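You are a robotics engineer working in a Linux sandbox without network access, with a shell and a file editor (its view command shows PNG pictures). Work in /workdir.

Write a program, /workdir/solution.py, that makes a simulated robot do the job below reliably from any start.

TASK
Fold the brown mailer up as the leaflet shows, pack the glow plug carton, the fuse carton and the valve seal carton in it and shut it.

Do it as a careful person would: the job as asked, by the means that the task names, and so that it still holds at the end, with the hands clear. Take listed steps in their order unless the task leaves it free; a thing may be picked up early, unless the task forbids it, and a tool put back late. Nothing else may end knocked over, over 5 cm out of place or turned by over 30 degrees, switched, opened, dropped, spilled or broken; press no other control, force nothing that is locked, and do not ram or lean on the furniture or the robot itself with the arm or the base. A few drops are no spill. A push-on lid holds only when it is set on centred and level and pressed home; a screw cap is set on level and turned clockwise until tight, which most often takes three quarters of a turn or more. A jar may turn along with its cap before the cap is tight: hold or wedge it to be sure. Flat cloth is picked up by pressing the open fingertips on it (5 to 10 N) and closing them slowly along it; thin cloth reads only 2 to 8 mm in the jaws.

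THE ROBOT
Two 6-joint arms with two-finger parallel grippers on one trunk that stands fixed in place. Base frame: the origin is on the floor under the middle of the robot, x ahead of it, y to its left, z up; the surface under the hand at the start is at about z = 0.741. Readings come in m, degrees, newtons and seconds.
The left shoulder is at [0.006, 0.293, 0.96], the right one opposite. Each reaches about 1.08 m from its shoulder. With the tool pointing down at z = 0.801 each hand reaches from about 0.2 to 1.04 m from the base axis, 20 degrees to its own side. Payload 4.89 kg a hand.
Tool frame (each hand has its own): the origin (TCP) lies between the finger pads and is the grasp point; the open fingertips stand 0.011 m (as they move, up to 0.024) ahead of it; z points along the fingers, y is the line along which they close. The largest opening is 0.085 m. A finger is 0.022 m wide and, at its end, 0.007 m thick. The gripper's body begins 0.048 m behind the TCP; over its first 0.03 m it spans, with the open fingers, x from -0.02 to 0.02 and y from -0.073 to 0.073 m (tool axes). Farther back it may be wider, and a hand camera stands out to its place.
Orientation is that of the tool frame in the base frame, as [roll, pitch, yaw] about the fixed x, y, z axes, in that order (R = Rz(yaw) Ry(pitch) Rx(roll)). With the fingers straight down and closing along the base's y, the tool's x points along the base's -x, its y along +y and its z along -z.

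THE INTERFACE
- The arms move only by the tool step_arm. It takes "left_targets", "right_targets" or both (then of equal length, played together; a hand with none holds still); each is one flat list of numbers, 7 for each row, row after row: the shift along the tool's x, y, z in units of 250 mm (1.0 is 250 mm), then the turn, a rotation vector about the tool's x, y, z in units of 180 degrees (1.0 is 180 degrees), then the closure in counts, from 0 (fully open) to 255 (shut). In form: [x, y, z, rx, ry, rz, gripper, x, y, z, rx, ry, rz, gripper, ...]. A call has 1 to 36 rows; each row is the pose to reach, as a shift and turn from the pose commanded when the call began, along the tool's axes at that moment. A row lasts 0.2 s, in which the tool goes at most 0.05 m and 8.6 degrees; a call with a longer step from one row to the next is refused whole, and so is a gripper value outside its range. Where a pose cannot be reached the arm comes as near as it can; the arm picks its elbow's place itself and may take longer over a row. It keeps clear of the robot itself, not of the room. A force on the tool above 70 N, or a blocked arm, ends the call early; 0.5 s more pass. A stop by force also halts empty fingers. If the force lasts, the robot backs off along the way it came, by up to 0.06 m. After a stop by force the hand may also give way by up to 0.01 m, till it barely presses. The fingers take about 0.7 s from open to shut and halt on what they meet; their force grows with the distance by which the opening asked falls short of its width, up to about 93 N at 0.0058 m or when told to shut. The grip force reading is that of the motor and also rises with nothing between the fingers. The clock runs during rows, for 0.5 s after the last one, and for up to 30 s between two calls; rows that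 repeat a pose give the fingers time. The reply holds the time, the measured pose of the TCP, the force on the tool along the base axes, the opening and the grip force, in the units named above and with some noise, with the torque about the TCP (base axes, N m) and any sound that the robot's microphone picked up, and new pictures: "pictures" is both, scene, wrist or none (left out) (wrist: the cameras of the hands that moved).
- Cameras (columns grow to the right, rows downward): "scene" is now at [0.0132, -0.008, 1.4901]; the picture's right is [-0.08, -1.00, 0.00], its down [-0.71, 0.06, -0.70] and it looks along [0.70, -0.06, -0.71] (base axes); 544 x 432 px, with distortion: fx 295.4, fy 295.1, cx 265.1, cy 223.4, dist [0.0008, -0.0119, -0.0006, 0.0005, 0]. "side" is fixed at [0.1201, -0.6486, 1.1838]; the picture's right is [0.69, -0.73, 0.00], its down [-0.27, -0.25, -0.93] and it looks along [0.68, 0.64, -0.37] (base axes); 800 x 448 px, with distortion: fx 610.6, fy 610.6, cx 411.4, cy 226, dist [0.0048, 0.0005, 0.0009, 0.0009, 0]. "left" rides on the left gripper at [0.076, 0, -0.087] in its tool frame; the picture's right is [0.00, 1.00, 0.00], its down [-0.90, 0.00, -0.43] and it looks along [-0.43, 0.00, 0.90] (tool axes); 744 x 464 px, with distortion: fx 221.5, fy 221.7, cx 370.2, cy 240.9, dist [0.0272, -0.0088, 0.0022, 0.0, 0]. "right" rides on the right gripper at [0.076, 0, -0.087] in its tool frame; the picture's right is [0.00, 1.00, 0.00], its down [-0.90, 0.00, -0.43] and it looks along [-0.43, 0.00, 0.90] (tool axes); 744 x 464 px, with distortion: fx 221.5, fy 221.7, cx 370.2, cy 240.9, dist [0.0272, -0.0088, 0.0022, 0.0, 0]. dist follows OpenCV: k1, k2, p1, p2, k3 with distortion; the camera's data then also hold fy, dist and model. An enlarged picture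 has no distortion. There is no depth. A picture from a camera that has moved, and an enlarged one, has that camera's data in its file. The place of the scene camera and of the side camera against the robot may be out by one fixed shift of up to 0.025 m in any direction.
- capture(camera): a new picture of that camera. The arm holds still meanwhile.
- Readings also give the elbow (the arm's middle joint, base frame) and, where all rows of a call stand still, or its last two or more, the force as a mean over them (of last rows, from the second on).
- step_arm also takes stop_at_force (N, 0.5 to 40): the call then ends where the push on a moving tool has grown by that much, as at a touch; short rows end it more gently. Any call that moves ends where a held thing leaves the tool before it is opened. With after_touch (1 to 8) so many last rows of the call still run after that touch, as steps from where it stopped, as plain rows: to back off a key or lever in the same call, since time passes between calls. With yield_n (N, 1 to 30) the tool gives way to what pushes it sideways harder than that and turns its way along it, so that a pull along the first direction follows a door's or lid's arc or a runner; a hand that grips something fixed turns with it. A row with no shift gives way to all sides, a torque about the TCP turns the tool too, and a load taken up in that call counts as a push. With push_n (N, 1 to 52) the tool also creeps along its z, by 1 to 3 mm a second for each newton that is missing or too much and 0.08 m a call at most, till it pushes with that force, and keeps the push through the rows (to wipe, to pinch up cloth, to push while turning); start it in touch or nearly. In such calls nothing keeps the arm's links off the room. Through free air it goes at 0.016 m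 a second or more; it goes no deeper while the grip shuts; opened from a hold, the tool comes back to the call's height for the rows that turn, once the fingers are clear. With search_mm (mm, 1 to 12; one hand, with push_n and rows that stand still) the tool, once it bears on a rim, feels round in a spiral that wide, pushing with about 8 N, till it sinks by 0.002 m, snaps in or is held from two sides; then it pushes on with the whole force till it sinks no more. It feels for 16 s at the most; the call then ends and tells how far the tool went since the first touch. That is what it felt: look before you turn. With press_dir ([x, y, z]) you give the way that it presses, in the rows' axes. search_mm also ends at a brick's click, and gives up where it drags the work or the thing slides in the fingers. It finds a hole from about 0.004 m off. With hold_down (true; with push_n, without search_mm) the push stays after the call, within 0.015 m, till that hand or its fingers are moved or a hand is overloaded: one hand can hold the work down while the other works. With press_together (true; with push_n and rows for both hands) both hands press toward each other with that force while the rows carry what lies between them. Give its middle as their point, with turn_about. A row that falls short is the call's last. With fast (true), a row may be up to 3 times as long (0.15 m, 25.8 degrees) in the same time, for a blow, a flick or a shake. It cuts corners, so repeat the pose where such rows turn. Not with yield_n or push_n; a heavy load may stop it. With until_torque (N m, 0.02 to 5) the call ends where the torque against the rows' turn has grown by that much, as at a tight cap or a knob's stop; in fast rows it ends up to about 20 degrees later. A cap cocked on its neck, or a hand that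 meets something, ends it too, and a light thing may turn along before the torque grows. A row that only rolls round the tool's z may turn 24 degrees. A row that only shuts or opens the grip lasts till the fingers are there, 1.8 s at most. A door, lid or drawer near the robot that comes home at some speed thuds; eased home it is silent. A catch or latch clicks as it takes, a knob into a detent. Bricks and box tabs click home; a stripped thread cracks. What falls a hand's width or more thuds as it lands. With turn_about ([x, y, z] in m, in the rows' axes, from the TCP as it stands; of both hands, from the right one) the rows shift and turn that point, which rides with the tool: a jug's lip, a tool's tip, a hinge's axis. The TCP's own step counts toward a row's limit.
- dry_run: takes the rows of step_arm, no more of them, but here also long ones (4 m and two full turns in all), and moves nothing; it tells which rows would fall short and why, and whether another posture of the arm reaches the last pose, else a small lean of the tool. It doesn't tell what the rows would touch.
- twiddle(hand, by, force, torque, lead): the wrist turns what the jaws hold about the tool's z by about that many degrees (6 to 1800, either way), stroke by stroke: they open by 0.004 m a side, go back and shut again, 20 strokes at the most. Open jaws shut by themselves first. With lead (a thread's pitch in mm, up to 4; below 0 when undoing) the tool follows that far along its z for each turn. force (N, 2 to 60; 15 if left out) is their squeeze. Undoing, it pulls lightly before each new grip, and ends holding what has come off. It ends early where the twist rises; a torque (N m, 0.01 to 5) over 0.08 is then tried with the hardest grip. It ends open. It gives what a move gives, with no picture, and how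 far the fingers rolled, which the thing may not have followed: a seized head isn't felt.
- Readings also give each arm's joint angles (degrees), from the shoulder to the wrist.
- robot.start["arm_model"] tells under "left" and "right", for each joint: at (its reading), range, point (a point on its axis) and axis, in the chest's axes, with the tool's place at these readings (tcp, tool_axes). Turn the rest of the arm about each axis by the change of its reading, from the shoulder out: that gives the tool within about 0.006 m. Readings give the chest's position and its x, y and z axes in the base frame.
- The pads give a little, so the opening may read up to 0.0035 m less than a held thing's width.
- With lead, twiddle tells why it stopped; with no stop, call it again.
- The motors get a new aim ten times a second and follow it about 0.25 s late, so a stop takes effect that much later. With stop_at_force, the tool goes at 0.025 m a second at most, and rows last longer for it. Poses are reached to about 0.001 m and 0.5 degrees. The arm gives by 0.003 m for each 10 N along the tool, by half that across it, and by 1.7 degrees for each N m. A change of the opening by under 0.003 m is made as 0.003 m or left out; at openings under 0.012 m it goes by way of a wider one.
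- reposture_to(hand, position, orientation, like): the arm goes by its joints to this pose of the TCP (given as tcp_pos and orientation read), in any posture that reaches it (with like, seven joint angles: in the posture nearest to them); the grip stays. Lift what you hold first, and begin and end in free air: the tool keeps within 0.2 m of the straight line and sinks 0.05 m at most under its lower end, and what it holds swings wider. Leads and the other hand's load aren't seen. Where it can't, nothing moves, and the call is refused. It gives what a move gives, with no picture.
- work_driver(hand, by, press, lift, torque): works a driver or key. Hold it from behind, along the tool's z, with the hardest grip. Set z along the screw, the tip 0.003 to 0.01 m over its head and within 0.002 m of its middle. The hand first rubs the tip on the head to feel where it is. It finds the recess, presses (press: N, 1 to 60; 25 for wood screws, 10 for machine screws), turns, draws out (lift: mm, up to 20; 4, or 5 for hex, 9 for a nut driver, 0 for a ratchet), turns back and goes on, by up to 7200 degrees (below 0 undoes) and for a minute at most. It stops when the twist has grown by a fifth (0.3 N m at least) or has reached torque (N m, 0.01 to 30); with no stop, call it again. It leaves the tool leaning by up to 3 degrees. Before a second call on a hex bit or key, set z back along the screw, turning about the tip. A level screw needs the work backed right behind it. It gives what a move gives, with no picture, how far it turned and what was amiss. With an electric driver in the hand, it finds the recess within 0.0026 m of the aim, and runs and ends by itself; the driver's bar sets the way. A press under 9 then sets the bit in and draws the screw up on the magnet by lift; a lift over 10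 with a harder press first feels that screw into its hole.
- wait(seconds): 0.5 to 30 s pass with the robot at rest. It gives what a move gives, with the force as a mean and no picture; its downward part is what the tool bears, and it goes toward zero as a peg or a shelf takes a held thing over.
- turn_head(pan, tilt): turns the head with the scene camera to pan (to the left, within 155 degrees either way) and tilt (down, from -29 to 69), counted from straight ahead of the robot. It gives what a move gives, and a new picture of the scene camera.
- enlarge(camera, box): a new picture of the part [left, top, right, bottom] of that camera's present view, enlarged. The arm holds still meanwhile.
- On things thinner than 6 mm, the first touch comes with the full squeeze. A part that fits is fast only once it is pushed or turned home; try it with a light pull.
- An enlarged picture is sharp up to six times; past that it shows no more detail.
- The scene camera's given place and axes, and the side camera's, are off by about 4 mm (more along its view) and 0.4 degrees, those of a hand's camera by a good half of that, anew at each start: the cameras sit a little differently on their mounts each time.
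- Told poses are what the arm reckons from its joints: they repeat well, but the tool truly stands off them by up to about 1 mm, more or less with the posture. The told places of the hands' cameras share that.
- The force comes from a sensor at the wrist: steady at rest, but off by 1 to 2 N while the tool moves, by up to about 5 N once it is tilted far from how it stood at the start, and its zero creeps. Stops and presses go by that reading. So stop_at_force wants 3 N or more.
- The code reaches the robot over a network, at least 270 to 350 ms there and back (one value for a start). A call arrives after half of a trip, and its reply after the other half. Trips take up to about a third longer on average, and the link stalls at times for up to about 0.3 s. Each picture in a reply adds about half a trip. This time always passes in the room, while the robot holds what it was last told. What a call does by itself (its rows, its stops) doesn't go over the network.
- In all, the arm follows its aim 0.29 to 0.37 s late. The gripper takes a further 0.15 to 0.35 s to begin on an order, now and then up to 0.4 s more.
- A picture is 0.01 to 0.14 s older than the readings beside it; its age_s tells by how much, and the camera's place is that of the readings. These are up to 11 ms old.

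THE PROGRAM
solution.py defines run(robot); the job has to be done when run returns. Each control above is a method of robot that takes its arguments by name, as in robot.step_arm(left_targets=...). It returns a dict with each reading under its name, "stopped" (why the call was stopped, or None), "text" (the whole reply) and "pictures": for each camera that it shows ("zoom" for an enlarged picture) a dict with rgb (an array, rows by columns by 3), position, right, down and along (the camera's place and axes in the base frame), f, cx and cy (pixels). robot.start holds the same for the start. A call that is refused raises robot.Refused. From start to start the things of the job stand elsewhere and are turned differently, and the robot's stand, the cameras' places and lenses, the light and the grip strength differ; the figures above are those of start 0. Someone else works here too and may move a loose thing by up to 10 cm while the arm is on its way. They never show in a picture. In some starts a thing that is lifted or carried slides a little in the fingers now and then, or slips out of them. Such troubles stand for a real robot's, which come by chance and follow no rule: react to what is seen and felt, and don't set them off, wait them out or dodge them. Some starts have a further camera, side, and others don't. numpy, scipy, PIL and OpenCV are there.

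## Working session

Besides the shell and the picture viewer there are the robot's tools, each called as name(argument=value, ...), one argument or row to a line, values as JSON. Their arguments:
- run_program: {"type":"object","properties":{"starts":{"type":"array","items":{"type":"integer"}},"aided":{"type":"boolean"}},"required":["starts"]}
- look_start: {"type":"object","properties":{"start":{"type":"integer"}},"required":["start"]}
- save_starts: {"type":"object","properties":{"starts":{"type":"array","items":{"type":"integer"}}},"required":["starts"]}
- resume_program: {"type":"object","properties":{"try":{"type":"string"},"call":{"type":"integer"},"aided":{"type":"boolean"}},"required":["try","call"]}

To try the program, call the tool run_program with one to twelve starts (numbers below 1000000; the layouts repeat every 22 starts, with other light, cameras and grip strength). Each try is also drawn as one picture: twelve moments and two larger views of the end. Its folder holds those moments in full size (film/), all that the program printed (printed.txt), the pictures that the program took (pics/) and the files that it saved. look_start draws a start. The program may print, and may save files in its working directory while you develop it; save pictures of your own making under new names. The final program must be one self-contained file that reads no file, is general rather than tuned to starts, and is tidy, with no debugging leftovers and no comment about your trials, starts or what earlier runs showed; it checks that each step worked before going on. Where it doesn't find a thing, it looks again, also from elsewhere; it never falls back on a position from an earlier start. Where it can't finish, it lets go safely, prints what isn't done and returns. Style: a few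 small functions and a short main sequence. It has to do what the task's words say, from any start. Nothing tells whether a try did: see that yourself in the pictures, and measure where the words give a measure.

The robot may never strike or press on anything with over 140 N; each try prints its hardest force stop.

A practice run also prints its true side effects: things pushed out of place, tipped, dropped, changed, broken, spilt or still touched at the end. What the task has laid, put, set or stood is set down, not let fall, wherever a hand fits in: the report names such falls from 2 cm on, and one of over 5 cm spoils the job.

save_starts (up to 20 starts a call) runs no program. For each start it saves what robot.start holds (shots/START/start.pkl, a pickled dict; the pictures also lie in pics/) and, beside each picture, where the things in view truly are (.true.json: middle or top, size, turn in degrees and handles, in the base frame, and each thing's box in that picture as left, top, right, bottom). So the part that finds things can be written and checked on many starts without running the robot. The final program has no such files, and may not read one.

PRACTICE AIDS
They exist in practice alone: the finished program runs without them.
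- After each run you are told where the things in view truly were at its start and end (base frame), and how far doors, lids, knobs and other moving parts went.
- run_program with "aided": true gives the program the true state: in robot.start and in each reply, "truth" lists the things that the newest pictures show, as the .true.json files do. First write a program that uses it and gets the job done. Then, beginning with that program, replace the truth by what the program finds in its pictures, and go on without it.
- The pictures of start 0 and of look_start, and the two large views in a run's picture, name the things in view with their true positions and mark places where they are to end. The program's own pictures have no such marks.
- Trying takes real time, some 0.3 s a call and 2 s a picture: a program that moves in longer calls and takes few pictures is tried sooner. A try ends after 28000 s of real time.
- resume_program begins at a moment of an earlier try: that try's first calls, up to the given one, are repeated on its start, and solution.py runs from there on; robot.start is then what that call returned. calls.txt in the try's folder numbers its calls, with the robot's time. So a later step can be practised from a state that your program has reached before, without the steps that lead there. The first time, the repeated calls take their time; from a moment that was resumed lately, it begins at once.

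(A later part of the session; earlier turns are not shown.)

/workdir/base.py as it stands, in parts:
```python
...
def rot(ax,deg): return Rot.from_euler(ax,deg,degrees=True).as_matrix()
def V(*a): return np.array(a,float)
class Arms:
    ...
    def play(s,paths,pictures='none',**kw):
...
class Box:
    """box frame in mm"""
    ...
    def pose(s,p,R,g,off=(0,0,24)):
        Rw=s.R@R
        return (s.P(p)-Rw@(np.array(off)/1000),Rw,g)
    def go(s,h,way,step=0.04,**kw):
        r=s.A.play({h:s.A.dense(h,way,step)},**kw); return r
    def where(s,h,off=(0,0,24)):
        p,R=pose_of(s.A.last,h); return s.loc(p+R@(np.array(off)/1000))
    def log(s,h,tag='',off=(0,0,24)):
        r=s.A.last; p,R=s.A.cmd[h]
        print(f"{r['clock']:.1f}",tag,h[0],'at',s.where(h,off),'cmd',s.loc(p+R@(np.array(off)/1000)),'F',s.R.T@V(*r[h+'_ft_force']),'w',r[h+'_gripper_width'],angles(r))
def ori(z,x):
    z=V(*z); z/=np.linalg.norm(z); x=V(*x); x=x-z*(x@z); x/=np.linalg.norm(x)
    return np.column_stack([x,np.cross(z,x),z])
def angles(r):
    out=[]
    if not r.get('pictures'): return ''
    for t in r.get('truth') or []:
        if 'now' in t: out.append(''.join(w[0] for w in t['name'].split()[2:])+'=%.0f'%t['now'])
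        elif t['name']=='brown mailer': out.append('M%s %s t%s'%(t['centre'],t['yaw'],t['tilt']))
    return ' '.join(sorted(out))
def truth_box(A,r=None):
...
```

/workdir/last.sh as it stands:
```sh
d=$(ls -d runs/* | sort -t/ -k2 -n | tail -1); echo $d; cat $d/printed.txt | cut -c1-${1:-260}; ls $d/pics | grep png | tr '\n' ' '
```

run_program(
  starts=[4],
  aided=true,
)

```text
start 4: the program ran to its end; ended at 34 s after 14 calls; force stops 0; side effects: post box is still touched; picture: runs/007_start4/film.png
truly, at the start (base frame, m): brown mailer middle [0.765, 0.031, 0.751], turned -93.0 degrees; glow plug carton middle [0.708, 0.433, 0.758], turned 84.0 degrees; brown mailer inside top [0.769, 0.031, 0.753], turned -93.0 degrees; fuse carton middle [0.626, -0.299, 0.757], turned -164.0 degrees; valve seal carton middle [0.644, -0.181, 0.759], turned 166.0 degrees; brown mailer left front ear middle [0.682, 0.156, 0.751], turned to -0.0 degrees (shut 90.0, open 0.0); brown mailer left inner wall middle [0.777, 0.239, 0.751], turned to 0.0 degrees (shut 90.0, open 0.0); brown mailer right inner wall middle [0.753, -0.176, 0.751], turned to 0.0 degrees (shut 90.0, open 0.0); brown mailer left wall top middle [0.775, 0.202, 0.751], turned to 0.0 degrees (shut 90.0, open 0.0); brown mailer right wall top middle [0.755, -0.139, 0.751], turned to 0.0 degrees (shut 90.0, open 0.0); brown mailer right front ear middle [0.669, -0.084, 0.751], turned to -0.0 degrees (shut 90.0, open 0.0); brown mailer left outer wall middle [0.772, 0.164, 0.751], turned to -0.0 degrees (shut 90.0, open 0.0); brown mailer right outer wall middle [0.758, -0.101, 0.751], turned to -0.0 degrees (shut 90.0, open 0.0); brown mailer front wall middle [0.674,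 0.036, 0.751], turned to 0.0 degrees (shut 90.0, open 0.0); brown mailer right back ear middle [0.848, -0.094, 0.751], turned to 0.0 degrees (shut 90.0, open 0.0); brown mailer left back ear middle [0.861, 0.146, 0.751], turned to 0.0 degrees (shut 90.0, open 0.0)
truly, at the end (base frame, m): brown mailer middle [0.767, 0.031, 0.751], turned -93.0 degrees; glow plug carton middle [0.708, 0.433, 0.758], turned 84.0 degrees; brown mailer inside top [0.771, 0.031, 0.753], turned -93.0 degrees; fuse carton middle [0.626, -0.299, 0.757], turned -164.0 degrees; valve seal carton middle [0.644, -0.181, 0.759], turned 166.0 degrees; brown mailer left outer wall middle [0.774, 0.164, 0.751], turned to 0.0 degrees (shut 90.0, open 0.0); brown mailer front wall middle [0.677, 0.036, 0.752], turned to 0.7 degrees (shut 90.0, open 0.0); brown mailer back wall middle [0.858, 0.027, 0.751], turned to 0.0 degrees (shut 90.0, open 0.0); brown mailer right front ear middle [0.671, -0.084, 0.752], turned to 0.0 degrees (shut 90.0, open 0.0); brown mailer left front ear middle [0.684, 0.156, 0.752], turned to 0.0 degrees (shut 90.0, open 0.0); brown mailer left back ear middle [0.863, 0.147, 0.751], turned to 0.0 degrees (shut 90.0, open 0.0); brown mailer left wall top middle [0.776, 0.202, 0.751], turned to -0.0 degrees (shut 90.0, open 0.0); brown mailer right outer wall middle [0.76, -0.101, 0.751], turned to -0.0 degrees (shut 90.0, open 0.0); brown mailer right wall top middle [0.758, -0.139, 0.751], turned to 0.0 degrees (shut 90.0, open 0.0); brown mailer left inner wall middle [0.778, 0.239, 0.751], turned to -0.0 degrees (shut 90.0, open 0.0); brown mailer right back ear middle [0.85, -0.093, 0.751], turned to 0.0 degrees (shut 90.0, open 0.0)
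truly, parts that move: brown mailer left front ear turns from 90 (shut) to 0 (open) degrees: -0 at the start, -0 to -0 on the way, 0 at the end; brown mailer left inner wall turns from 90 (shut) to 0 (open) degrees: 0 at the start, 0 to 0 on the way, -0 at the end; brown mailer right inner wall turns from 90 (shut) to 0 (open) degrees: 0 at the start, 0 to 0 on the way, -0 at the end; brown mailer left wall top turns from 90 (shut) to 0 (open) degrees: 0 at the start, 0 to 0 on the way, -0 at the end; brown mailer right wall top turns from 90 (shut) to 0 (open) degrees: 0 at the start, 0 to 0 on the way, 0 at the end; brown mailer right front ear turns from 90 (shut) to 0 (open) degrees: -0 at the start, -0 to -0 on the way, 0 at the end; brown mailer left outer wall turns from 90 (shut) to 0 (open) degrees: -0 at the start, -0 to -0 on the way, 0 at the end; brown mailer right outer wall turns from 90 (shut) to 0 (open) degrees: -0 at the start, -0 to -0 on the way, -0 at the end
3.9  l at [-49.4  -0.2  14.9] cmd [-50.   0.  15.] F [ 0.6  0.4 -0.4] w 0.0851 
   ! ['stopped in row 1 (left hand): the force ']
5.5 touch l at [-49.5  -0.1   6.6] cmd [-49.5  -0.1   6.6] F [-0.1 -0.   0.7] w 0.0851 
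8.4 hold l at [-49.6   0.9   5.9] cmd [-49.6   0.9   5.9] F [ 0.3 -3.7 23.7] w 0.0855 
12.1  r at [  44.6 -135.1   12.4] cmd [  45. -135.   12.] F [-0.7 -0.2 -0.2] w 0.0851 
12.1 hold l at [-49.6   1.3   5.9] cmd [-49.6   0.9   5.9] F [ 0.8 -3.5 25.7] w 0.0855 
   ! ['stopped in row 1 (right hand): the force']
13.9 touch r at [  45.2 -134.9    0.2] cmd [  45.2 -134.9    0.2] F [-0.   0.7  0.7] w 0.0851 
16.5 edge r at [  44.5 -128.     0.2] cmd [  45. -128.   -0.] F [-0.1 -0.2  3.9] w 0.0851 
16.5 hold l at [-49.6   1.3   5.9] cmd [-49.6   0.9   5.9] F [ 0.7 -2.7 25.1] w 0.0855 
18.2 edge r at [  44.4 -125.8    0.3] cmd [  45. -126.   -0.] F [ 0.2 -0.9  1.7] w 0.0851 
18.2 hold l at [-49.6   1.3   5.9] cmd [-49.6   0.9   5.9] F [ 1.1 -2.7 25.4] w 0.0855 
19.9 edge r at [  44.3 -125.     0.1] cmd [  45. -124.   -0.] F [ 0.2 -1.6  3.7] w 0.0851 
19.9 hold l at [-49.6   1.3   5.9] cmd [-49.6   0.9   5.9] F [ 0.6 -2.3 25. ] w 0.0855 
21.7 edge r at [  44.3 -122.3    0.1] cmd [  45. -122.   -0.] F [ 0.1 -3.2  2.1] w 0.0851 
21.7 hold l at [-49.6   1.5   5.9] cmd [-49.6   0.9   5.9] F [ 0.7 -1.8 25. ] w 0.0855 
24.0 arc5 r at [  44.5 -122.     4.5] cmd [  45.  -121.8    5.9] F [ 0.1 -0.8 -1.6] w 0.0851 M[0.767, 0.031, 0.751] -93.0 t0 bw=0 fw=3 lbe=0 lfe=0 liw=-0 low=0 lwt=-0 rfe=0 riw=-0 row=-0 rwt=0
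26.5 arc10 r at [  44.8 -120.3   10.8] cmd [  45.  -121.    11.6] F [-0.1 -0.3 -1.1] w 0.0851 M[0.767, 0.031, 0.751] -93.0 t0 bw=0 fw=1 lbe=0 lfe=0 liw=-0 low=0 lwt=-0 rfe=0 riw=-0 row=-0 rwt=0
28.9 arc25 r at [  44.8 -115.9   27. ] cmd [  45.  -115.9   27.9] F [-0.7 -0.  -0.6] w 0.0851 M[0.767, 0.031, 0.751] -93.0 t0 bw=0 fw=1 lbe=0 lfe=0 liw=-0 low=0 lwt=-0 rfe=0 riw=-0 row=-0 rwt=0
31.4 arc45 r at [  44.  -103.1   45.7] cmd [  45.  -102.8   46.5] F [-0.1 -0.4  0. ] w 0.0851 M[0.767, 0.031, 0.751] -93.0 t0 bw=0 fw=1 lbe=0 lfe=0 liw=-0 low=0 lwt=-0 rbe=0 rfe=0 row=-0 rwt=0
33.9 arc60 r at [ 44.4 -88.9  55.7] cmd [ 45.  -89.3  56.9] F [-0.   0.6 -0.7] w 0.0851 M[0.767, 0.031, 0.751] -93.0 t0 bw=0 fw=1 lbe=0 lfe=0 liw=-0 low=0 lwt=-0 rbe=0 rfe=0 row=-0 rwt=0
real 43.283217430114746
```

```bash
cd /workdir; ./last.sh | head -12
```

```text
runs/007_start4
3.9  l at [-49.4  -0.2  14.9] cmd [-50.   0.  15.] F [ 0.6  0.4 -0.4] w 0.0851 
   ! ['stopped in row 1 (left hand): the force ']
5.5 touch l at [-49.5  -0.1   6.6] cmd [-49.5  -0.1   6.6] F [-0.1 -0.   0.7] w 0.0851 
8.4 hold l at [-49.6   0.9   5.9] cmd [-49.6   0.9   5.9] F [ 0.3 -3.7 23.7] w 0.0855 
12.1  r at [  44.6 -135.1   12.4] cmd [  45. -135.   12.] F [-0.7 -0.2 -0.2] w 0.0851 
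12.1 hold l at [-49.6   1.3   5.9] cmd [-49.6   0.9   5.9] F [ 0.8 -3.5 25.7] w 0.0855 
   ! ['stopped in row 1 (right hand): the force']
13.9 touch r at [  45.2 -134.9    0.2] cmd [  45.2 -134.9    0.2] F [-0.   0.7  0.7] w 0.0851 
16.5 edge r at [  44.5 -128.     0.2] cmd [  45. -128.   -0.] F [-0.1 -0.2  3.9] w 0.0851 
16.5 hold l at [-49.6   1.3   5.9] cmd [-49.6   0.9   5.9] F [ 0.7 -2.7 25.1] w 0.0855 
18.2 edge r at [  44.4 -125.8    0.3] cmd [  45. -126.   -0.] F [ 0.2 -0.9  1.7] w 0.0851 
```

```bash
cd /workdir; cat > main.py <<'EOF'
def run(robot):
    A=Arms(robot); B=truth_box(A)
    t0=time.time()
    DL=ori((0.4,0,-1),(-1,0,0)); oL=(0,0,11)
    B.go('left',[B.pose((-30,0,120),DL,0,oL),B.pose((-30,0,15),DL,0,oL)]); B.log('left','',oL)
    B.go('left',[B.pose((-30,0,-5),DL,0,oL)],stop_at_force=4); B.log('left','touch',oL)
    z=B.where('left',oL)[2]
    B.go('left',[B.pose((-30,0,z-4),DL,0,oL)]*3); B.log('left','press',oL)
    B2=Box(A,[0.66,0.04,B.o[2]],-90)
    B2.go('left',[B2.pose((-30,0,z-4),DL,0,oL)]*3,step=0.01,pictures='scene'); B2.log('left','dragged',oL)
    B=B2
    A.play({'left':[A.cmd['left']+(0,)]*10},push_n=20,hold_down=True,press_dir=[float(x) for x in A.cmd['left'][1].T@V(0,0,-1)]); B.log('left','hold',oL)
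    th=np.radians(45)
    R=ori((-0.0,np.sin(th),-np.cos(th)),(0,-1,0)); off=(-11,0,24); G=255; u=60
    B.go('right',[B.pose((u,-160,120),R,G,off),B.pose((u,-160,-15),R,G,off),B.pose((u,-112,-8),R,G,off)]); B.log('right','',off)
    def arc(a,r=55): 
        a=np.radians(a); return B.pose((u,-56.5-r*np.cos(a)-1.5*np.sin(a),1.5+r*np.sin(a)-1.5*np.cos(a)),R,G,off)
    cur=0
    for top in (15,40,90):
        B.go('right',[arc(a) for a in np.arange(cur,top+1,5)]+[arc(top)]*4,pictures='scene'); B.log('right',f'at {top}',off)
        cur=max(-5,top-60)
        B.go('right',[arc(a) for a in np.arange(top,cur-1,-5)],pictures='scene'); B.log('right',f'back {cur}',off)
    for i in range(2):
        robot.wait(seconds=10); A.last=robot.capture(camera='scene'); print(angles(A.last))
    print('real',time.time()-t0)
EOF
cat base.py main.py > solution.py
```

```text
(no output)
```

run_program(
  starts=[6],
  aided=true,
)

```text
start 6: the program ran to its end; ended at 62 s after 16 calls; force stops 0; side effects: post box is still touched; picture: runs/008_start6/film.png
truly, at the start (base frame, m): brown mailer middle [0.735, 0.075, 0.734], turned -86.0 degrees; glow plug carton middle [0.943, 0.32, 0.741], turned -5.0 degrees; brown mailer inside top [0.739, 0.076, 0.735], turned -86.0 degrees; fuse carton middle [0.864, -0.173, 0.741], turned 132.0 degrees; valve seal carton middle [0.694, -0.278, 0.741], turned 106.0 degrees; brown mailer left front ear middle [0.637, 0.189, 0.734], turned to -0.0 degrees (shut 90.0, open 0.0); brown mailer right inner wall middle [0.749, -0.132, 0.734], turned to 0.0 degrees (shut 90.0, open 0.0); brown mailer left inner wall middle [0.721, 0.283, 0.734], turned to 0.0 degrees (shut 90.0, open 0.0); brown mailer left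 wall top middle [0.723, 0.246, 0.734], turned to 0.0 degrees (shut 90.0, open 0.0); brown mailer left outer wall middle [0.726, 0.208, 0.734], turned to -0.0 degrees (shut 90.0, open 0.0); brown mailer right wall top middle [0.746, -0.095, 0.734], turned to 0.0 degrees (shut 90.0, open 0.0); brown mailer front wall middle [0.644, 0.069, 0.734], turned to 0.0 degrees (shut 90.0, open 0.0); brown mailer right outer wall middle [0.744, -0.057, 0.734], turned to -0.0 degrees (shut 90.0, open 0.0); brown mailer right front ear middle [0.653, -0.05, 0.734], turned to -0.0 degrees (shut 90.0, open 0.0); brown mailer left back ear middle [0.816, 0.201, 0.734], turned to 0.0 degrees (shut 90.0, open 0.0); brown mailer right back ear middle [0.832, -0.038, 0.734], turned to 0.0 degrees (shut 90.0, open 0.0)
truly, at the end (base frame, m): brown mailer middle [0.67, 0.048, 0.734], turned -82.0 degrees; glow plug carton middle [0.943, 0.32, 0.741], turned -5.0 degrees; brown mailer inside top [0.674, 0.049, 0.735], turned -82.0 degrees; fuse carton middle [0.864, -0.173, 0.741], turned 132.0 degrees; valve seal carton middle [0.694, -0.278, 0.741], turned 106.0 degrees; brown mailer front wall middle [0.586, 0.037, 0.753], turned to 34.6 degrees (shut 90.0, open 0.0); brown mailer right front ear middle [0.603, -0.082, 0.753], turned to 0.0 degrees (shut 90.0, open 0.0); brown mailer back wall middle [0.76, 0.06, 0.734], turned to -0.0 degrees (shut 90.0, open 0.0); brown mailer left outer wall middle [0.652, 0.18, 0.734], turned to 0.2 degrees (shut 90.0, open 0.0); brown mailer left front ear middle [0.571, 0.156, 0.753], turned to 0.0 degrees (shut 90.0, open 0.0); brown mailer left back ear middle [0.743, 0.179, 0.734], turned to 0.2 degrees (shut 90.0, open 0.0); brown mailer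 left wall top middle [0.647, 0.218, 0.734], turned to -0.0 degrees (shut 90.0, open 0.0); brown mailer right outer wall middle [0.687, -0.083, 0.734], turned to -0.0 degrees (shut 90.0, open 0.0); brown mailer right back ear middle [0.774, -0.059, 0.734], turned to 0.0 degrees (shut 90.0, open 0.0); brown mailer left inner wall middle [0.642, 0.255, 0.734], turned to -0.0 degrees (shut 90.0, open 0.0); brown mailer lid middle [0.849, 0.072, 0.734], turned to -0.0 degrees (shut 90.0, open 0.0)
truly, parts that move: brown mailer left front ear turns from 90 (shut) to 0 (open) degrees: -0 at the start, -0 to -0 on the way, 0 at the end; brown mailer right inner wall turns from 90 (shut) to 0 (open) degrees: 0 at the start, 0 to 0 on the way, 0 at the end; brown mailer left inner wall turns from 90 (shut) to 0 (open) degrees: 0 at the start, 0 to 0 on the way, -0 at the end; brown mailer left wall top turns from 90 (shut) to 0 (open) degrees: 0 at the start, 0 to 0 on the way, -0 at the end; brown mailer left outer wall turns from 90 (shut) to 0 (open) degrees: -0 at the start, -0 to 0.2 on the way, 0.2 at the end; brown mailer right wall top turns from 90 (shut) to 0 (open) degrees: 0 at the start, 0 to 0 on the way, -0 at the end; brown mailer front wall turns from 90 (shut) to 0 (open) degrees: 0 at the start, 0 to 67.7 on the way, 34.6 at the end; brown mailer right outer wall turns from 90 (shut) to 0 (open) degrees: -0 at the start, -0 to -0 on the way, -0 at the end
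3.9  l at [-29.7   0.3  15.2] cmd [-30.   0.  15.] F [ 0.3 -0.1  0. ] w 0.0851 
   ! ['stopped in row 1 (left hand): the force ']
5.5 touch l at [-29.5   0.9   7.4] cmd [-29.5   0.9   7.4] F [-0.   1.1  0.5] w 0.0851 
7.1 press l at [-30.1   0.    7.1] cmd [-30.    0.    3.4] F [ 1.  -0.2  7.6] w 0.0858 
10.2 dragged l at [-30.9   1.    6.8] cmd [-30.    0.    3.4] F [-1.3  1.5  6.7] w 0.0861 M[0.663, 0.042, 0.734] -89.0 t0 bw=0 fw=0 l=-0 lbe=0 lfe=0 liw=-0 low=0 lwt=0 rbe=0 rfe=0 row=0
13.3 hold l at [-30.8   0.9   6. ] cmd [-30.8   0.9   6. ] F [-0.1  0.1 19.1] w 0.0864 
17.7  r at [  60.3 -113.    -8.6] cmd [  60. -112.   -8.] F [ 3.8 -4.8 -1.6] w 0.0 
20.2 at 15 r at [  59.8 -110.2   13.4] cmd [  60.  -110.    14.3] F [ 1.2 -0.9 -5.6] w 0.0 M[0.663, 0.042, 0.734] -89.0 t0 bw=0 fw=18 lbe=0 lfe=0 liw=-0 low=0 lwt=-0 rbe=0 rfe=0 row=0 rwt=0
22.4 back -5 r at [  60.  -111.3   -4.6] cmd [  60.  -111.2   -4.8] F [ 1.4 -1.  -0.5] w 0.0 M[0.664, 0.042, 0.734] -89.0 t0 bw=0 fw=6 lbe=0 lfe=0 liw=-0 low=0 lwt=-0 rbe=0 rfe=0 row=0 rwt=0
26.3 at 40 r at [ 59.7 -99.3  36.1] cmd [ 60.  -99.6  35.7] F [ 1.2 -1.1 -5.5] w 0.0 M[0.663, 0.042, 0.734] -89.0 t0 bw=0 fw=39 lbe=0 lfe=0 liw=-0 low=0 lwt=-0 rbe=0 rfe=0 row=0 rwt=0
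29.4 back -5 r at [  59.7 -111.2   -4.5] cmd [  60.  -111.2   -4.8] F [ 1.9 -1.6 -0.5] w 0.0 M[0.663, 0.042, 0.734] -89.0 t0 bw=0 fw=18 lbe=0 lfe=0 liw=-0 low=0 lwt=-0 rbe=0 rfe=0 row=-0 rwt=0
35.3 at 90 r at [ 61.3 -60.   55.1] cmd [ 60.  -58.   56.5] F [ 7.5 -8.7 -5.9] w 0.0 M[0.671, 0.05, 0.734] -82.0 t0 bw=-0 fw=68 lbe=0 lfe=0 liw=-0 low=0 lwt=-0 rbe=0 rfe=0 row=-0 rwt=-0
39.0 back 30 r at [  59.6 -104.9   27.8] cmd [  60.  -104.9   27.7] F [ 2.3 -1.1 -0.9] w 0.0 M[0.67, 0.049, 0.734] -82.0 t0 bw=0 fw=35 l=-0 lbe=0 lfe=0 liw=-0 low=0 lwt=-0 rbe=0 rfe=0 row=-0
M[0.67, 0.048, 0.734] -82.0 t0 bw=-0 fw=35 l=-0 lbe=0 lfe=0 liw=-0 low=0 lwt=-0 rbe=0 rfe=0 row=0
M[0.67, 0.048, 0.734] -82.0 t0 bw=-0 fw=35 l=-0 lbe=0 lfe=0 liw=-0 low=0 lwt=-0 rbe=0 rfe=0 row=-0
real 88.30036520957947
```

```bash
cd /workdir; cat > main.py <<'EOF'
def hold(A,h,n=20):
    A.play({h:[A.cmd[h]+(A.grip[h],)]*10},push_n=n,hold_down=True,press_dir=[float(x) for x in A.cmd[h][1].T@V(0,0,-1)])
def run(robot):
    A=Arms(robot); A.last=robot.capture(camera='scene'); B=truth_box(A)
    t0=time.time()
    oL=(0,0,11)
    p,R=A.cmd['left']; B.go('left',[(p+V(0,0,0.05),R,0)])
    DL=ori((0.5,-0.2,-1),(-1,0,0)); DL=ori((0.4,0,-1),(-1,0,0))@rot('z',0)
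    B.go('left',[B.pose((-50,75,40),DL,0,oL),B.pose((-50,75,15),DL,0,oL)]); B.log('left','',oL)
    B.go('left',[B.pose((-50,75,-5),DL,0,oL)],stop_at_force=4); B.log('left','touch',oL)
    hold(A,'left',35); B.log('left','hold',oL)
    th=np.radians(45)
    R=ori((-0.0,np.sin(th),-np.cos(th)),(0,-1,0)); off=(-11,0,24); G=255; u=40
    def arc(a,r=55): 
        a=np.radians(a); return B.pose((u,-56.5-r*np.cos(a)-1.5*np.sin(a),1.5+r*np.sin(a)-1.5*np.cos(a)),R,G,off)
    cur=30
    for top,dw in ((90,0),(90,20),(120,0),(140,0)):
        B.go('right',[arc(a) for a in np.arange(cur,top+1,5)]+[arc(top)]*4,pictures='scene'); B.log('right',f'at {top}',off)
        if dw: A.last=robot.wait(seconds=dw); B.log('right',f'at {top}',off)
        cur=35
        B.go('right',[arc(a) for a in np.arange(top,cur-1,-5)],pictures='scene'); B.log('right',f'back {cur}',off)
    print('real',time.time()-t0)
EOF
cat base.py main.py > solution.py
```

```text
(no output)
```

resume_program(
  try="runs/008_start6",
  call=12,
  aided=true,
)

```text
start 6: the program ran to its end; ended at 107 s after 14 calls; force stops 0; side effects: post box is still touched; post box back is still touched; picture: runs/009_start6/film.png
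truly, at the start (base frame, m): brown mailer middle [0.735, 0.075, 0.734], turned -86.0 degrees; glow plug carton middle [0.943, 0.32, 0.741], turned -5.0 degrees; brown mailer inside top [0.739, 0.076, 0.735], turned -86.0 degrees; fuse carton middle [0.864, -0.173, 0.741], turned 132.0 degrees; valve seal carton middle [0.694, -0.278, 0.741], turned 106.0 degrees; brown mailer left front ear middle [0.637, 0.189, 0.734], turned to -0.0 degrees (shut 90.0, open 0.0); brown mailer right inner wall middle [0.749, -0.132, 0.734], turned to 0.0 degrees (shut 90.0, open 0.0); brown mailer left inner wall middle [0.721, 0.283, 0.734], turned to 0.0 degrees (shut 90.0, open 0.0); brown mailer left wall top middle [0.723, 0.246, 0.734], turned to 0.0 degrees (shut 90.0, open 0.0); brown mailer left outer wall middle [0.726, 0.208, 0.734], turned to -0.0 degrees (shut 90.0, open 0.0); brown mailer right wall top middle [0.746, -0.095, 0.734], turned to 0.0 degrees (shut 90.0, open 0.0); brown mailer front wall middle [0.644, 0.069, 0.734], turned to 0.0 degrees (shut 90.0, open 0.0); brown mailer right outer wall middle [0.744, -0.057, 0.734], turned to -0.0 degrees (shut 90.0, open 0.0); brown mailer right front ear middle [0.653, -0.05, 0.734], turned to -0.0 degrees (shut 90.0, open 0.0); brown mailer left back ear middle [0.816, 0.201, 0.734], turned to 0.0 degrees (shut 90.0, open 0.0); brown mailer right back ear middle [0.832, -0.038, 0.734], turned to 0.0 degrees (shut 90.0, open 0.0)
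truly, at the end (base frame, m): brown mailer middle [0.672, 0.048, 0.734], turned -82.0 degrees; glow plug carton middle [0.943, 0.32, 0.741], turned -5.0 degrees; brown mailer inside top [0.676, 0.049, 0.735], turned -82.0 degrees; fuse carton middle [0.864, -0.173, 0.741], turned 132.0 degrees; valve seal carton middle [0.694, -0.278, 0.741], turned 106.0 degrees; brown mailer back wall middle [0.762, 0.061, 0.734], turned to -0.0 degrees (shut 90.0, open 0.0); brown mailer left back ear middle [0.744, 0.179, 0.734], turned to 0.2 degrees (shut 90.0, open 0.0); brown mailer front wall middle [0.607, 0.039, 0.767], turned to 74.4 degrees (shut 90.0, open 0.0); brown mailer right front ear middle [0.623, -0.08, 0.766], turned to -1.3 degrees (shut 90.0, open 0.0); brown mailer left outer wall middle [0.654, 0.18, 0.734], turned to 0.0 degrees (shut 90.0, open 0.0); brown mailer lid middle [0.851, 0.073, 0.734], turned to 0.0 degrees (shut 90.0, open 0.0); brown mailer left lid wing middle [0.835, 0.184, 0.734], turned to 0.2 degrees (shut 90.0, open 0.0); brown mailer left wall top middle [0.649, 0.217, 0.734], turned to -0.0 degrees (shut 90.0, open 0.0); brown mailer left front ear middle [0.59, 0.158, 0.766], turned to -1.3 degrees (shut 90.0, open 0.0); brown mailer right outer wall middle [0.69, -0.084, 0.734], turned to -0.0 degrees (shut 90.0, open 0.0); brown mailer left inner wall middle [0.644, 0.254, 0.734], turned to -0.0 degrees (shut 90.0, open 0.0)
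truly, parts that move: brown mailer left front ear turns from 90 (shut) to 0 (open) degrees: -0 at the start, -3 to -0 on the way, -1.3 at the end; brown mailer right inner wall turns from 90 (shut) to 0 (open) degrees: 0 at the start, 0 to 0 on the way, 0 at the end; brown mailer left inner wall turns from 90 (shut) to 0 (open) degrees: 0 at the start, 0 to 0 on the way, -0 at the end; brown mailer left wall top turns from 90 (shut) to 0 (open) degrees: 0 at the start, 0 to 0 on the way, -0 at the end; brown mailer left outer wall turns from 90 (shut) to 0 (open) degrees: -0 at the start, -0 to 0.2 on the way, 0 at the end; brown mailer right wall top turns from 90 (shut) to 0 (open) degrees: 0 at the start, 0 to 0 on the way, -0 at the end; brown mailer front wall turns from 90 (shut) to 0 (open) degrees: 0 at the start, 0 to 136.2 on the way, 74.4 at the end; brown mailer right outer wall turns from 90 (shut) to 0 (open) degrees: -0 at the start, -0 to -0 on the way, -0 at the end
   ! ['stopped in row 2 (left hand): the held thing left the tool; the commanded pose is now the measured one']
42.6  l at [-50.4  74.7  14.7] cmd [-50.  75.  15.] F [ 0.  -0.5 -0.3] w 0.0851 
   ! ['stopped in row 1 (left hand): the force ']
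44.2 touch l at [-50.1  75.5   7.3] cmd [-50.1  75.5   7.3] F [-0.3  0.5  0.4] w 0.0851 
47.1 hold l at [-49.6  76.1   6.6] cmd [-49.6  76.1   6.6] F [-1.5 -6.3 35.2] w 0.0858 
51.5 at 90 r at [ 40.3 -58.4  57.1] cmd [ 40.  -58.   56.5] F [ 3.7 -4.4 -4.1] w 0.0 M[0.671, 0.048, 0.734] -82.0 t0 bw=-0 fw=88 l=0 lbe=0 lfe=0 llw=0 low=0 lwt=-0 rfe=0 row=-0 rwt=-0
55.9 back 35 r at [  40.6 -101.8   32.1] cmd [  40.  -102.4   31.8] F [ 1.5 -0.8 -1.1] w 0.0 M[0.671, 0.048, 0.734] -82.0 t0 bw=-0 fw=46 l=0 lbe=0 lfe=0 liw=-0 llw=0 low=0 lwt=-0 rfe=0 row=-0
60.2 at 90 r at [ 40.2 -58.2  56.7] cmd [ 40.  -58.   56.5] F [ 2.4 -4.5 -1.5] w 0.0 M[0.672, 0.048, 0.734] -82.0 t0 bw=-0 fw=88 l=0 lbe=0 lfe=0 llw=0 low=0 lwt=-0 rfe=0 row=-0 rwt=-0
81.2 at 90 r at [ 40.3 -58.1  56.6] cmd [ 40.  -58.   56.5] F [ 2.1 -3.8 -2. ] w 0.0 
84.5 back 35 r at [  40.1 -101.7   32.3] cmd [  40.  -102.4   31.8] F [ 1.7 -0.7 -0.9] w 0.0 M[0.672, 0.048, 0.734] -82.0 t0 bw=-0 fw=51 l=0 lbe=0 lfe=0 liw=-0 llw=0 low=0 lwt=-0 rfe=0 row=-0
90.0 at 120 r at [ 39.9 -30.2  51.2] cmd [ 40.  -30.3  49.9] F [ 0.3 -3.5  1.8] w 0.0 M[0.672, 0.048, 0.734] -82.0 t0 bw=-0 fw=118 l=0 lbe=0 lfe=0 llw=0 low=0 lwt=-0 rfe=0 row=0 rwt=-0
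94.7 back 35 r at [  40.2 -101.9   31.9] cmd [  40.  -102.4   31.8] F [ 1.4 -0.9 -1. ] w 0.0 M[0.672, 0.048, 0.734] -82.0 t0 bw=-0 fw=63 l=0 lbe=0 lfe=0 liw=-0 llw=0 low=0 lwt=-0 rfe=0 row=-0
101.0 at 140 r at [ 40.2 -15.9  40.8] cmd [ 40.  -15.3  38. ] F [ 1.5 -5.3  6.3] w 0.0 M[0.672, 0.048, 0.734] -82.0 t0 bw=-0 fw=136 l=0 lbe=0 lfe=-3 llw=0 low=0 lwt=-0 rfe=-3 row=0 rwt=-0
106.6 back 35 r at [  40.  -101.9   32.1] cmd [  40.  -102.4   31.8] F [ 1.2 -1.  -1. ] w 0.0 M[0.672, 0.048, 0.734] -82.0 t0 bw=-0 fw=74 l=0 lbe=0 lfe=-1 liw=-0 llw=0 low=0 lwt=-0 rfe=-1 row=-0
real 94.36778664588928
```

```bash
cd /workdir; cat runs/009_start6/calls.txt | tail -16; cat > main.py <<'EOF'
def run(robot):
    A=Arms(robot); A.last=robot.capture(camera='scene'); B=truth_box(A)
    t0=time.time()
    th=np.radians(45)
    R=ori((-0.0,np.sin(th),-np.cos(th)),(0,-1,0)); off=(-11,0,24); G=255; u=40
    def arc(a,r=55): 
        a=np.radians(a); return B.pose((u,-56.5-r*np.cos(a)-1.5*np.sin(a),1.5+r*np.sin(a)-1.5*np.cos(a)),R,G,off)
    cur=35
    for top,dw in ((130,0),(130,0),(130,30),(130,60),(150,0),(170,0)):
        B.go('right',[arc(a) for a in np.arange(cur,top+1,10)]+[arc(top)]*3); B.log('right',f'at {top}',off)
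        for k in range(dw//30): A.last=robot.wait(seconds=30); B.log('right',f'at {top}',off)
        if top>130: A.last=robot.capture(camera='scene'); print(angles(A.last))
        cur=60
        B.go('right',[arc(a) for a in np.arange(top,cur-1,-10)],pictures='scene'); B.log('right',f'back {cur}',off)
    robot.wait(seconds=30); A.last=robot.capture(camera='scene'); print(angles(A.last))
    print('real',time.time()-t0)
EOF
python3 - <<'EOF'
s=open('/workdir/base.py').read()
s=s.replace("'=%.0f'%t['now'])","'=%.0f'%t['now'] if abs(t['now'])>0.6 else '')")
s=s.replace("return ' '.join(sorted(out))","return ' '.join(sorted(o for o in out if o))")
open('/workdir/base.py','w').write(s)
EOF
cat base.py main.py > solution.py
```

```text
11 35.3 s step_arm
12 39.0 s step_arm
13 39.4 s capture
14 40.8 s step_arm
15 42.6 s step_arm
16 44.2 s step_arm
17 47.1 s step_arm
18 51.5 s step_arm
19 55.9 s step_arm
20 60.2 s step_arm
21 81.2 s wait
22 84.5 s step_arm
23 90.0 s step_arm
24 94.7 s step_arm
25 101.0 s step_arm
26 106.6 s step_arm
```

resume_program(
  try="runs/009_start6",
  call=26,
  aided=true,
)

```text
start 6: the program ran to its end; ended at 270 s after 20 calls; force stops 0; side effects: post box is still touched; post box back is still touched; picture: runs/010_start6/film.png
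truly, at the start (base frame, m): brown mailer middle [0.735, 0.075, 0.734], turned -86.0 degrees; glow plug carton middle [0.943, 0.32, 0.741], turned -5.0 degrees; brown mailer inside top [0.739, 0.076, 0.735], turned -86.0 degrees; fuse carton middle [0.864, -0.173, 0.741], turned 132.0 degrees; valve seal carton middle [0.694, -0.278, 0.741], turned 106.0 degrees; brown mailer left front ear middle [0.637, 0.189, 0.734], turned to -0.0 degrees (shut 90.0, open 0.0); brown mailer right inner wall middle [0.749, -0.132, 0.734], turned to 0.0 degrees (shut 90.0, open 0.0); brown mailer left inner wall middle [0.721, 0.283, 0.734], turned to 0.0 degrees (shut 90.0, open 0.0); brown mailer left wall top middle [0.723, 0.246, 0.734], turned to 0.0 degrees (shut 90.0, open 0.0); brown mailer left outer wall middle [0.726, 0.208, 0.734], turned to -0.0 degrees (shut 90.0, open 0.0); brown mailer right wall top middle [0.746, -0.095, 0.734], turned to 0.0 degrees (shut 90.0, open 0.0); brown mailer front wall middle [0.644, 0.069, 0.734], turned to 0.0 degrees (shut 90.0, open 0.0); brown mailer right outer wall middle [0.744, -0.057, 0.734], turned to -0.0 degrees (shut 90.0, open 0.0); brown mailer right front ear middle [0.653, -0.05, 0.734], turned to -0.0 degrees (shut 90.0, open 0.0); brown mailer left back ear middle [0.816, 0.201, 0.734], turned to 0.0 degrees (shut 90.0, open 0.0); brown mailer right back ear middle [0.832, -0.038, 0.734], turned to 0.0 degrees (shut 90.0, open 0.0)
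truly, at the end (base frame, m): brown mailer middle [0.676, 0.05, 0.734], turned -82.0 degrees; glow plug carton middle [0.943, 0.32, 0.741], turned -5.0 degrees; brown mailer inside top [0.68, 0.05, 0.735], turned -82.0 degrees; fuse carton middle [0.864, -0.173, 0.741], turned 132.0 degrees; valve seal carton middle [0.694, -0.278, 0.741], turned 106.0 degrees; brown mailer back wall middle [0.766, 0.063, 0.734], turned to -0.0 degrees (shut 90.0, open 0.0); brown mailer left back ear middle [0.747, 0.181, 0.734], turned to 0.2 degrees (shut 90.0, open 0.0); brown mailer front wall middle [0.62, 0.041, 0.768], turned to 90.5 degrees (shut 90.0, open 0.0); brown mailer right front ear middle [0.621, -0.074, 0.767], turned to -40.0 degrees (shut 90.0, open 0.0); brown mailer left outer wall middle [0.657, 0.181, 0.734], turned to 0.0 degrees (shut 90.0, open 0.0); brown mailer lid middle [0.854, 0.076, 0.734], turned to 0.0 degrees (shut 90.0, open 0.0); brown mailer left lid wing middle [0.838, 0.187, 0.734], turned to 0.2 degrees (shut 90.0, open 0.0); brown mailer left wall top middle [0.651, 0.219, 0.734], turned to -0.0 degrees (shut 90.0, open 0.0); brown mailer right outer wall middle [0.695, -0.082, 0.734], turned to 0.1 degrees (shut 90.0, open 0.0); brown mailer left front ear middle [0.588, 0.152, 0.767], turned to -40.0 degrees (shut 90.0, open 0.0); brown mailer left inner wall middle [0.646, 0.255, 0.734], turned to -0.0 degrees (shut 90.0, open 0.0)
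truly, parts that move: brown mailer left front ear turns from 90 (shut) to 0 (open) degrees: -0 at the start, -77.6 to -0 on the way, -40 at the end; brown mailer right inner wall turns from 90 (shut) to 0 (open) degrees: 0 at the start, 0 to 0 on the way, 0 at the end; brown mailer left inner wall turns from 90 (shut) to 0 (open) degrees: 0 at the start, 0 to 0 on the way, -0 at the end; brown mailer left wall top turns from 90 (shut) to 0 (open) degrees: 0 at the start, 0 to 0 on the way, -0 at the end; brown mailer left outer wall turns from 90 (shut) to 0 (open) degrees: -0 at the start, -0 to 0.2 on the way, 0 at the end; brown mailer right wall top turns from 90 (shut) to 0 (open) degrees: 0 at the start, 0 to 0 on the way, 0 at the end; brown mailer front wall turns from 90 (shut) to 0 (open) degrees: 0 at the start, 0 to 161.2 on the way, 90.5 at the end; brown mailer right outer wall turns from 90 (shut) to 0 (open) degrees: -0 at the start, -0 to 0.1 on the way, 0.1 at the end
110.7 at 130 r at [ 40.5 -22.8  44.6] cmd [ 40.  -22.3  44.6] F [ 2.6 -3.8 -0.5] w 0.0 
113.2 back 60 r at [ 40.4 -85.1  48.4] cmd [ 40.  -85.3  48.4] F [ 1.2 -1.1 -1.5] w 0.0 M[0.672, 0.048, 0.734] -82.0 t0 fw=74 lfe=-1 rfe=-1
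116.5 at 130 r at [ 40.3 -22.8  45. ] cmd [ 40.  -22.3  44.6] F [ 3.3 -3.4  0. ] w 0.0 
119.1 back 60 r at [ 41.  -85.3  48.5] cmd [ 40.  -85.3  48.4] F [ 1.5 -1.2 -1.1] w 0.0 M[0.672, 0.048, 0.734] -82.0 t0 fw=74 lfe=-1 rfe=-1
122.4 at 130 r at [ 40.3 -22.9  44.7] cmd [ 40.  -22.3  44.6] F [ 1.  -3.8 -1.1] w 0.0 
153.2 at 130 r at [ 40.4 -22.8  44.7] cmd [ 40.  -22.3  44.6] F [ 0.8 -2.6 -0.4] w 0.0 
155.8 back 60 r at [ 40.1 -85.2  48.3] cmd [ 40.  -85.3  48.4] F [ 1.5 -1.4 -1.5] w 0.0 M[0.672, 0.048, 0.734] -82.0 t0 fw=74 lfe=-1 rfe=-1
159.1 at 130 r at [ 40.8 -22.8  44.8] cmd [ 40.  -22.3  44.6] F [ 2.6 -4.4 -1.4] w 0.0 
189.9 at 130 r at [ 40.5 -22.7  45.1] cmd [ 40.  -22.3  44.6] F [ 2.1 -3.7 -1.4] w 0.0 
220.6 at 130 r at [ 40.5 -22.6  45.2] cmd [ 40.  -22.3  44.6] F [ 2.  -3.4 -1. ] w 0.0 
223.2 back 60 r at [ 40.1 -85.5  48.6] cmd [ 40.  -85.3  48.4] F [ 1.6 -0.8 -1.6] w 0.0 M[0.672, 0.048, 0.734] -82.0 t0 fw=74 lfe=-1 rfe=-1
227.1 at 150 r at [ 40.2 -12.5  36.7] cmd [40.  -9.6 30.3] F [  5.  -11.3  12.7] w 0.0 
M[0.674, 0.049, 0.734] -82.0 t0 fw=144 lfe=-20 rfe=-20
230.4 back 60 r at [ 40.1 -85.4  48.4] cmd [ 40.  -85.3  48.4] F [ 1.4 -1.2 -1.8] w 0.0 M[0.674, 0.049, 0.734] -82.0 t0 fw=81 lfe=-7 rfe=-7
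234.5 at 170 r at [39.9 -5.9 27.7] cmd [40.  -2.6 12.5] F [  6.6 -15.1  30.3] w 0.0 
M[0.677, 0.05, 0.734] -81.0 t0 fw=161 lfe=-78 rfe=-78
238.3 back 60 r at [ 40.3 -84.9  48.1] cmd [ 40.  -85.3  48.4] F [ 1.7 -0.5 -1.7] w 0.0 M[0.676, 0.05, 0.734] -82.0 t0 fw=90 lfe=-40 rfe=-40
M[0.676, 0.05, 0.734] -82.0 t0 fw=90 lfe=-40 rfe=-40
real 211.14567351341248
```

```bash
cd /workdir; python3 - <<'EOF'
s=open('/workdir/base.py').read()
s+='''
def hold(A,h,n=20):
    A.play({h:[A.cmd[h]+(A.grip[h],)]*8},push_n=n,hold_down=True,press_dir=[float(x) for x in A.cmd[h][1].T@V(0,0,-1)])
def sd(a): return np.sin(np.radians(a))
def cd(a): return np.cos(np.radians(a))
'''
open('/workdir/base.py','w').write(s)
EOF
cat > main.py <<'EOF'
def flift(A,B,h,hinge,out,L,top,inter):
    hinge=V(*hinge); out=V(*out); Z=V(0,0,1)
    R=ori(-out*sd(3)-Z*cd(3),out); off=(-11,0,24); G=255
    P=lambda r,z:B.pose(hinge+out*r+Z*z,R,G,off)
    B.go(h,[P(L+8,110),P(L+8,10)])
    B.go(h,[P(L+8,-5)],stop_at_force=4); B.log(h,'touch',off)
    z=B.where(h,off)[2]
    B.go(h,[P(L+8,z),P(L-6,z)],stop_at_force=7); B.log(h,'edge',off)
    rad=(B.where(h,off)-hinge)@out-inter
    B.go(h,[P(rad,z)]*3); B.log(h,'press',off)
    for a0,a1 in ((0,10),(10,top)):
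        B.go(h,[P(rad*cd(a),z+rad*sd(a)) for a in np.linspace(a0,a1,7)[1:]]+[P(rad*cd(a1),z+rad*sd(a1))]*2,pictures='scene'); B.log(h,f'arc{a1}',off)
    return P,rad,z
def run(robot):
    A=Arms(robot); B=truth_box(A)
    t0=time.time()
    DL=ori((0.45,0,-1),(-1,0,0)); oL=(0,0,11)
    B.go('left',[B.pose((-45,25,120),DL,100,oL),B.pose((-45,25,20),DL,100,oL)])
    B.go('left',[B.pose((-45,25,-5),DL,100,oL)],stop_at_force=4); B.log('left','touch',oL)
    hold(A,'left',35); B.log('left','hold',oL)
    P,rad,z=flift(A,B,'right',(98.3,0,0),(1,0,0),144,35,3)
    B.go('right',[P(rad+20,z+rad*sd(35)),P(rad+20,130)],pictures='scene'); B.log('right','released')
    P,rad,z=flift(A,B,'right',(40,-56.5,0),(0,-1,0),68.7,50,3)
    B.go('right',[P(rad*cd(a),z+rad*sd(a)-(a-50)*0.5) for a in range(55,91,5)],pictures='scene'); B.log('right','90')
    B.go('right',[P(rad+20,70)],pictures='scene'); B.log('right','released')
    print('real',time.time()-t0)
EOF
cat base.py main.py > solution.py
```

```text
(no output)
```

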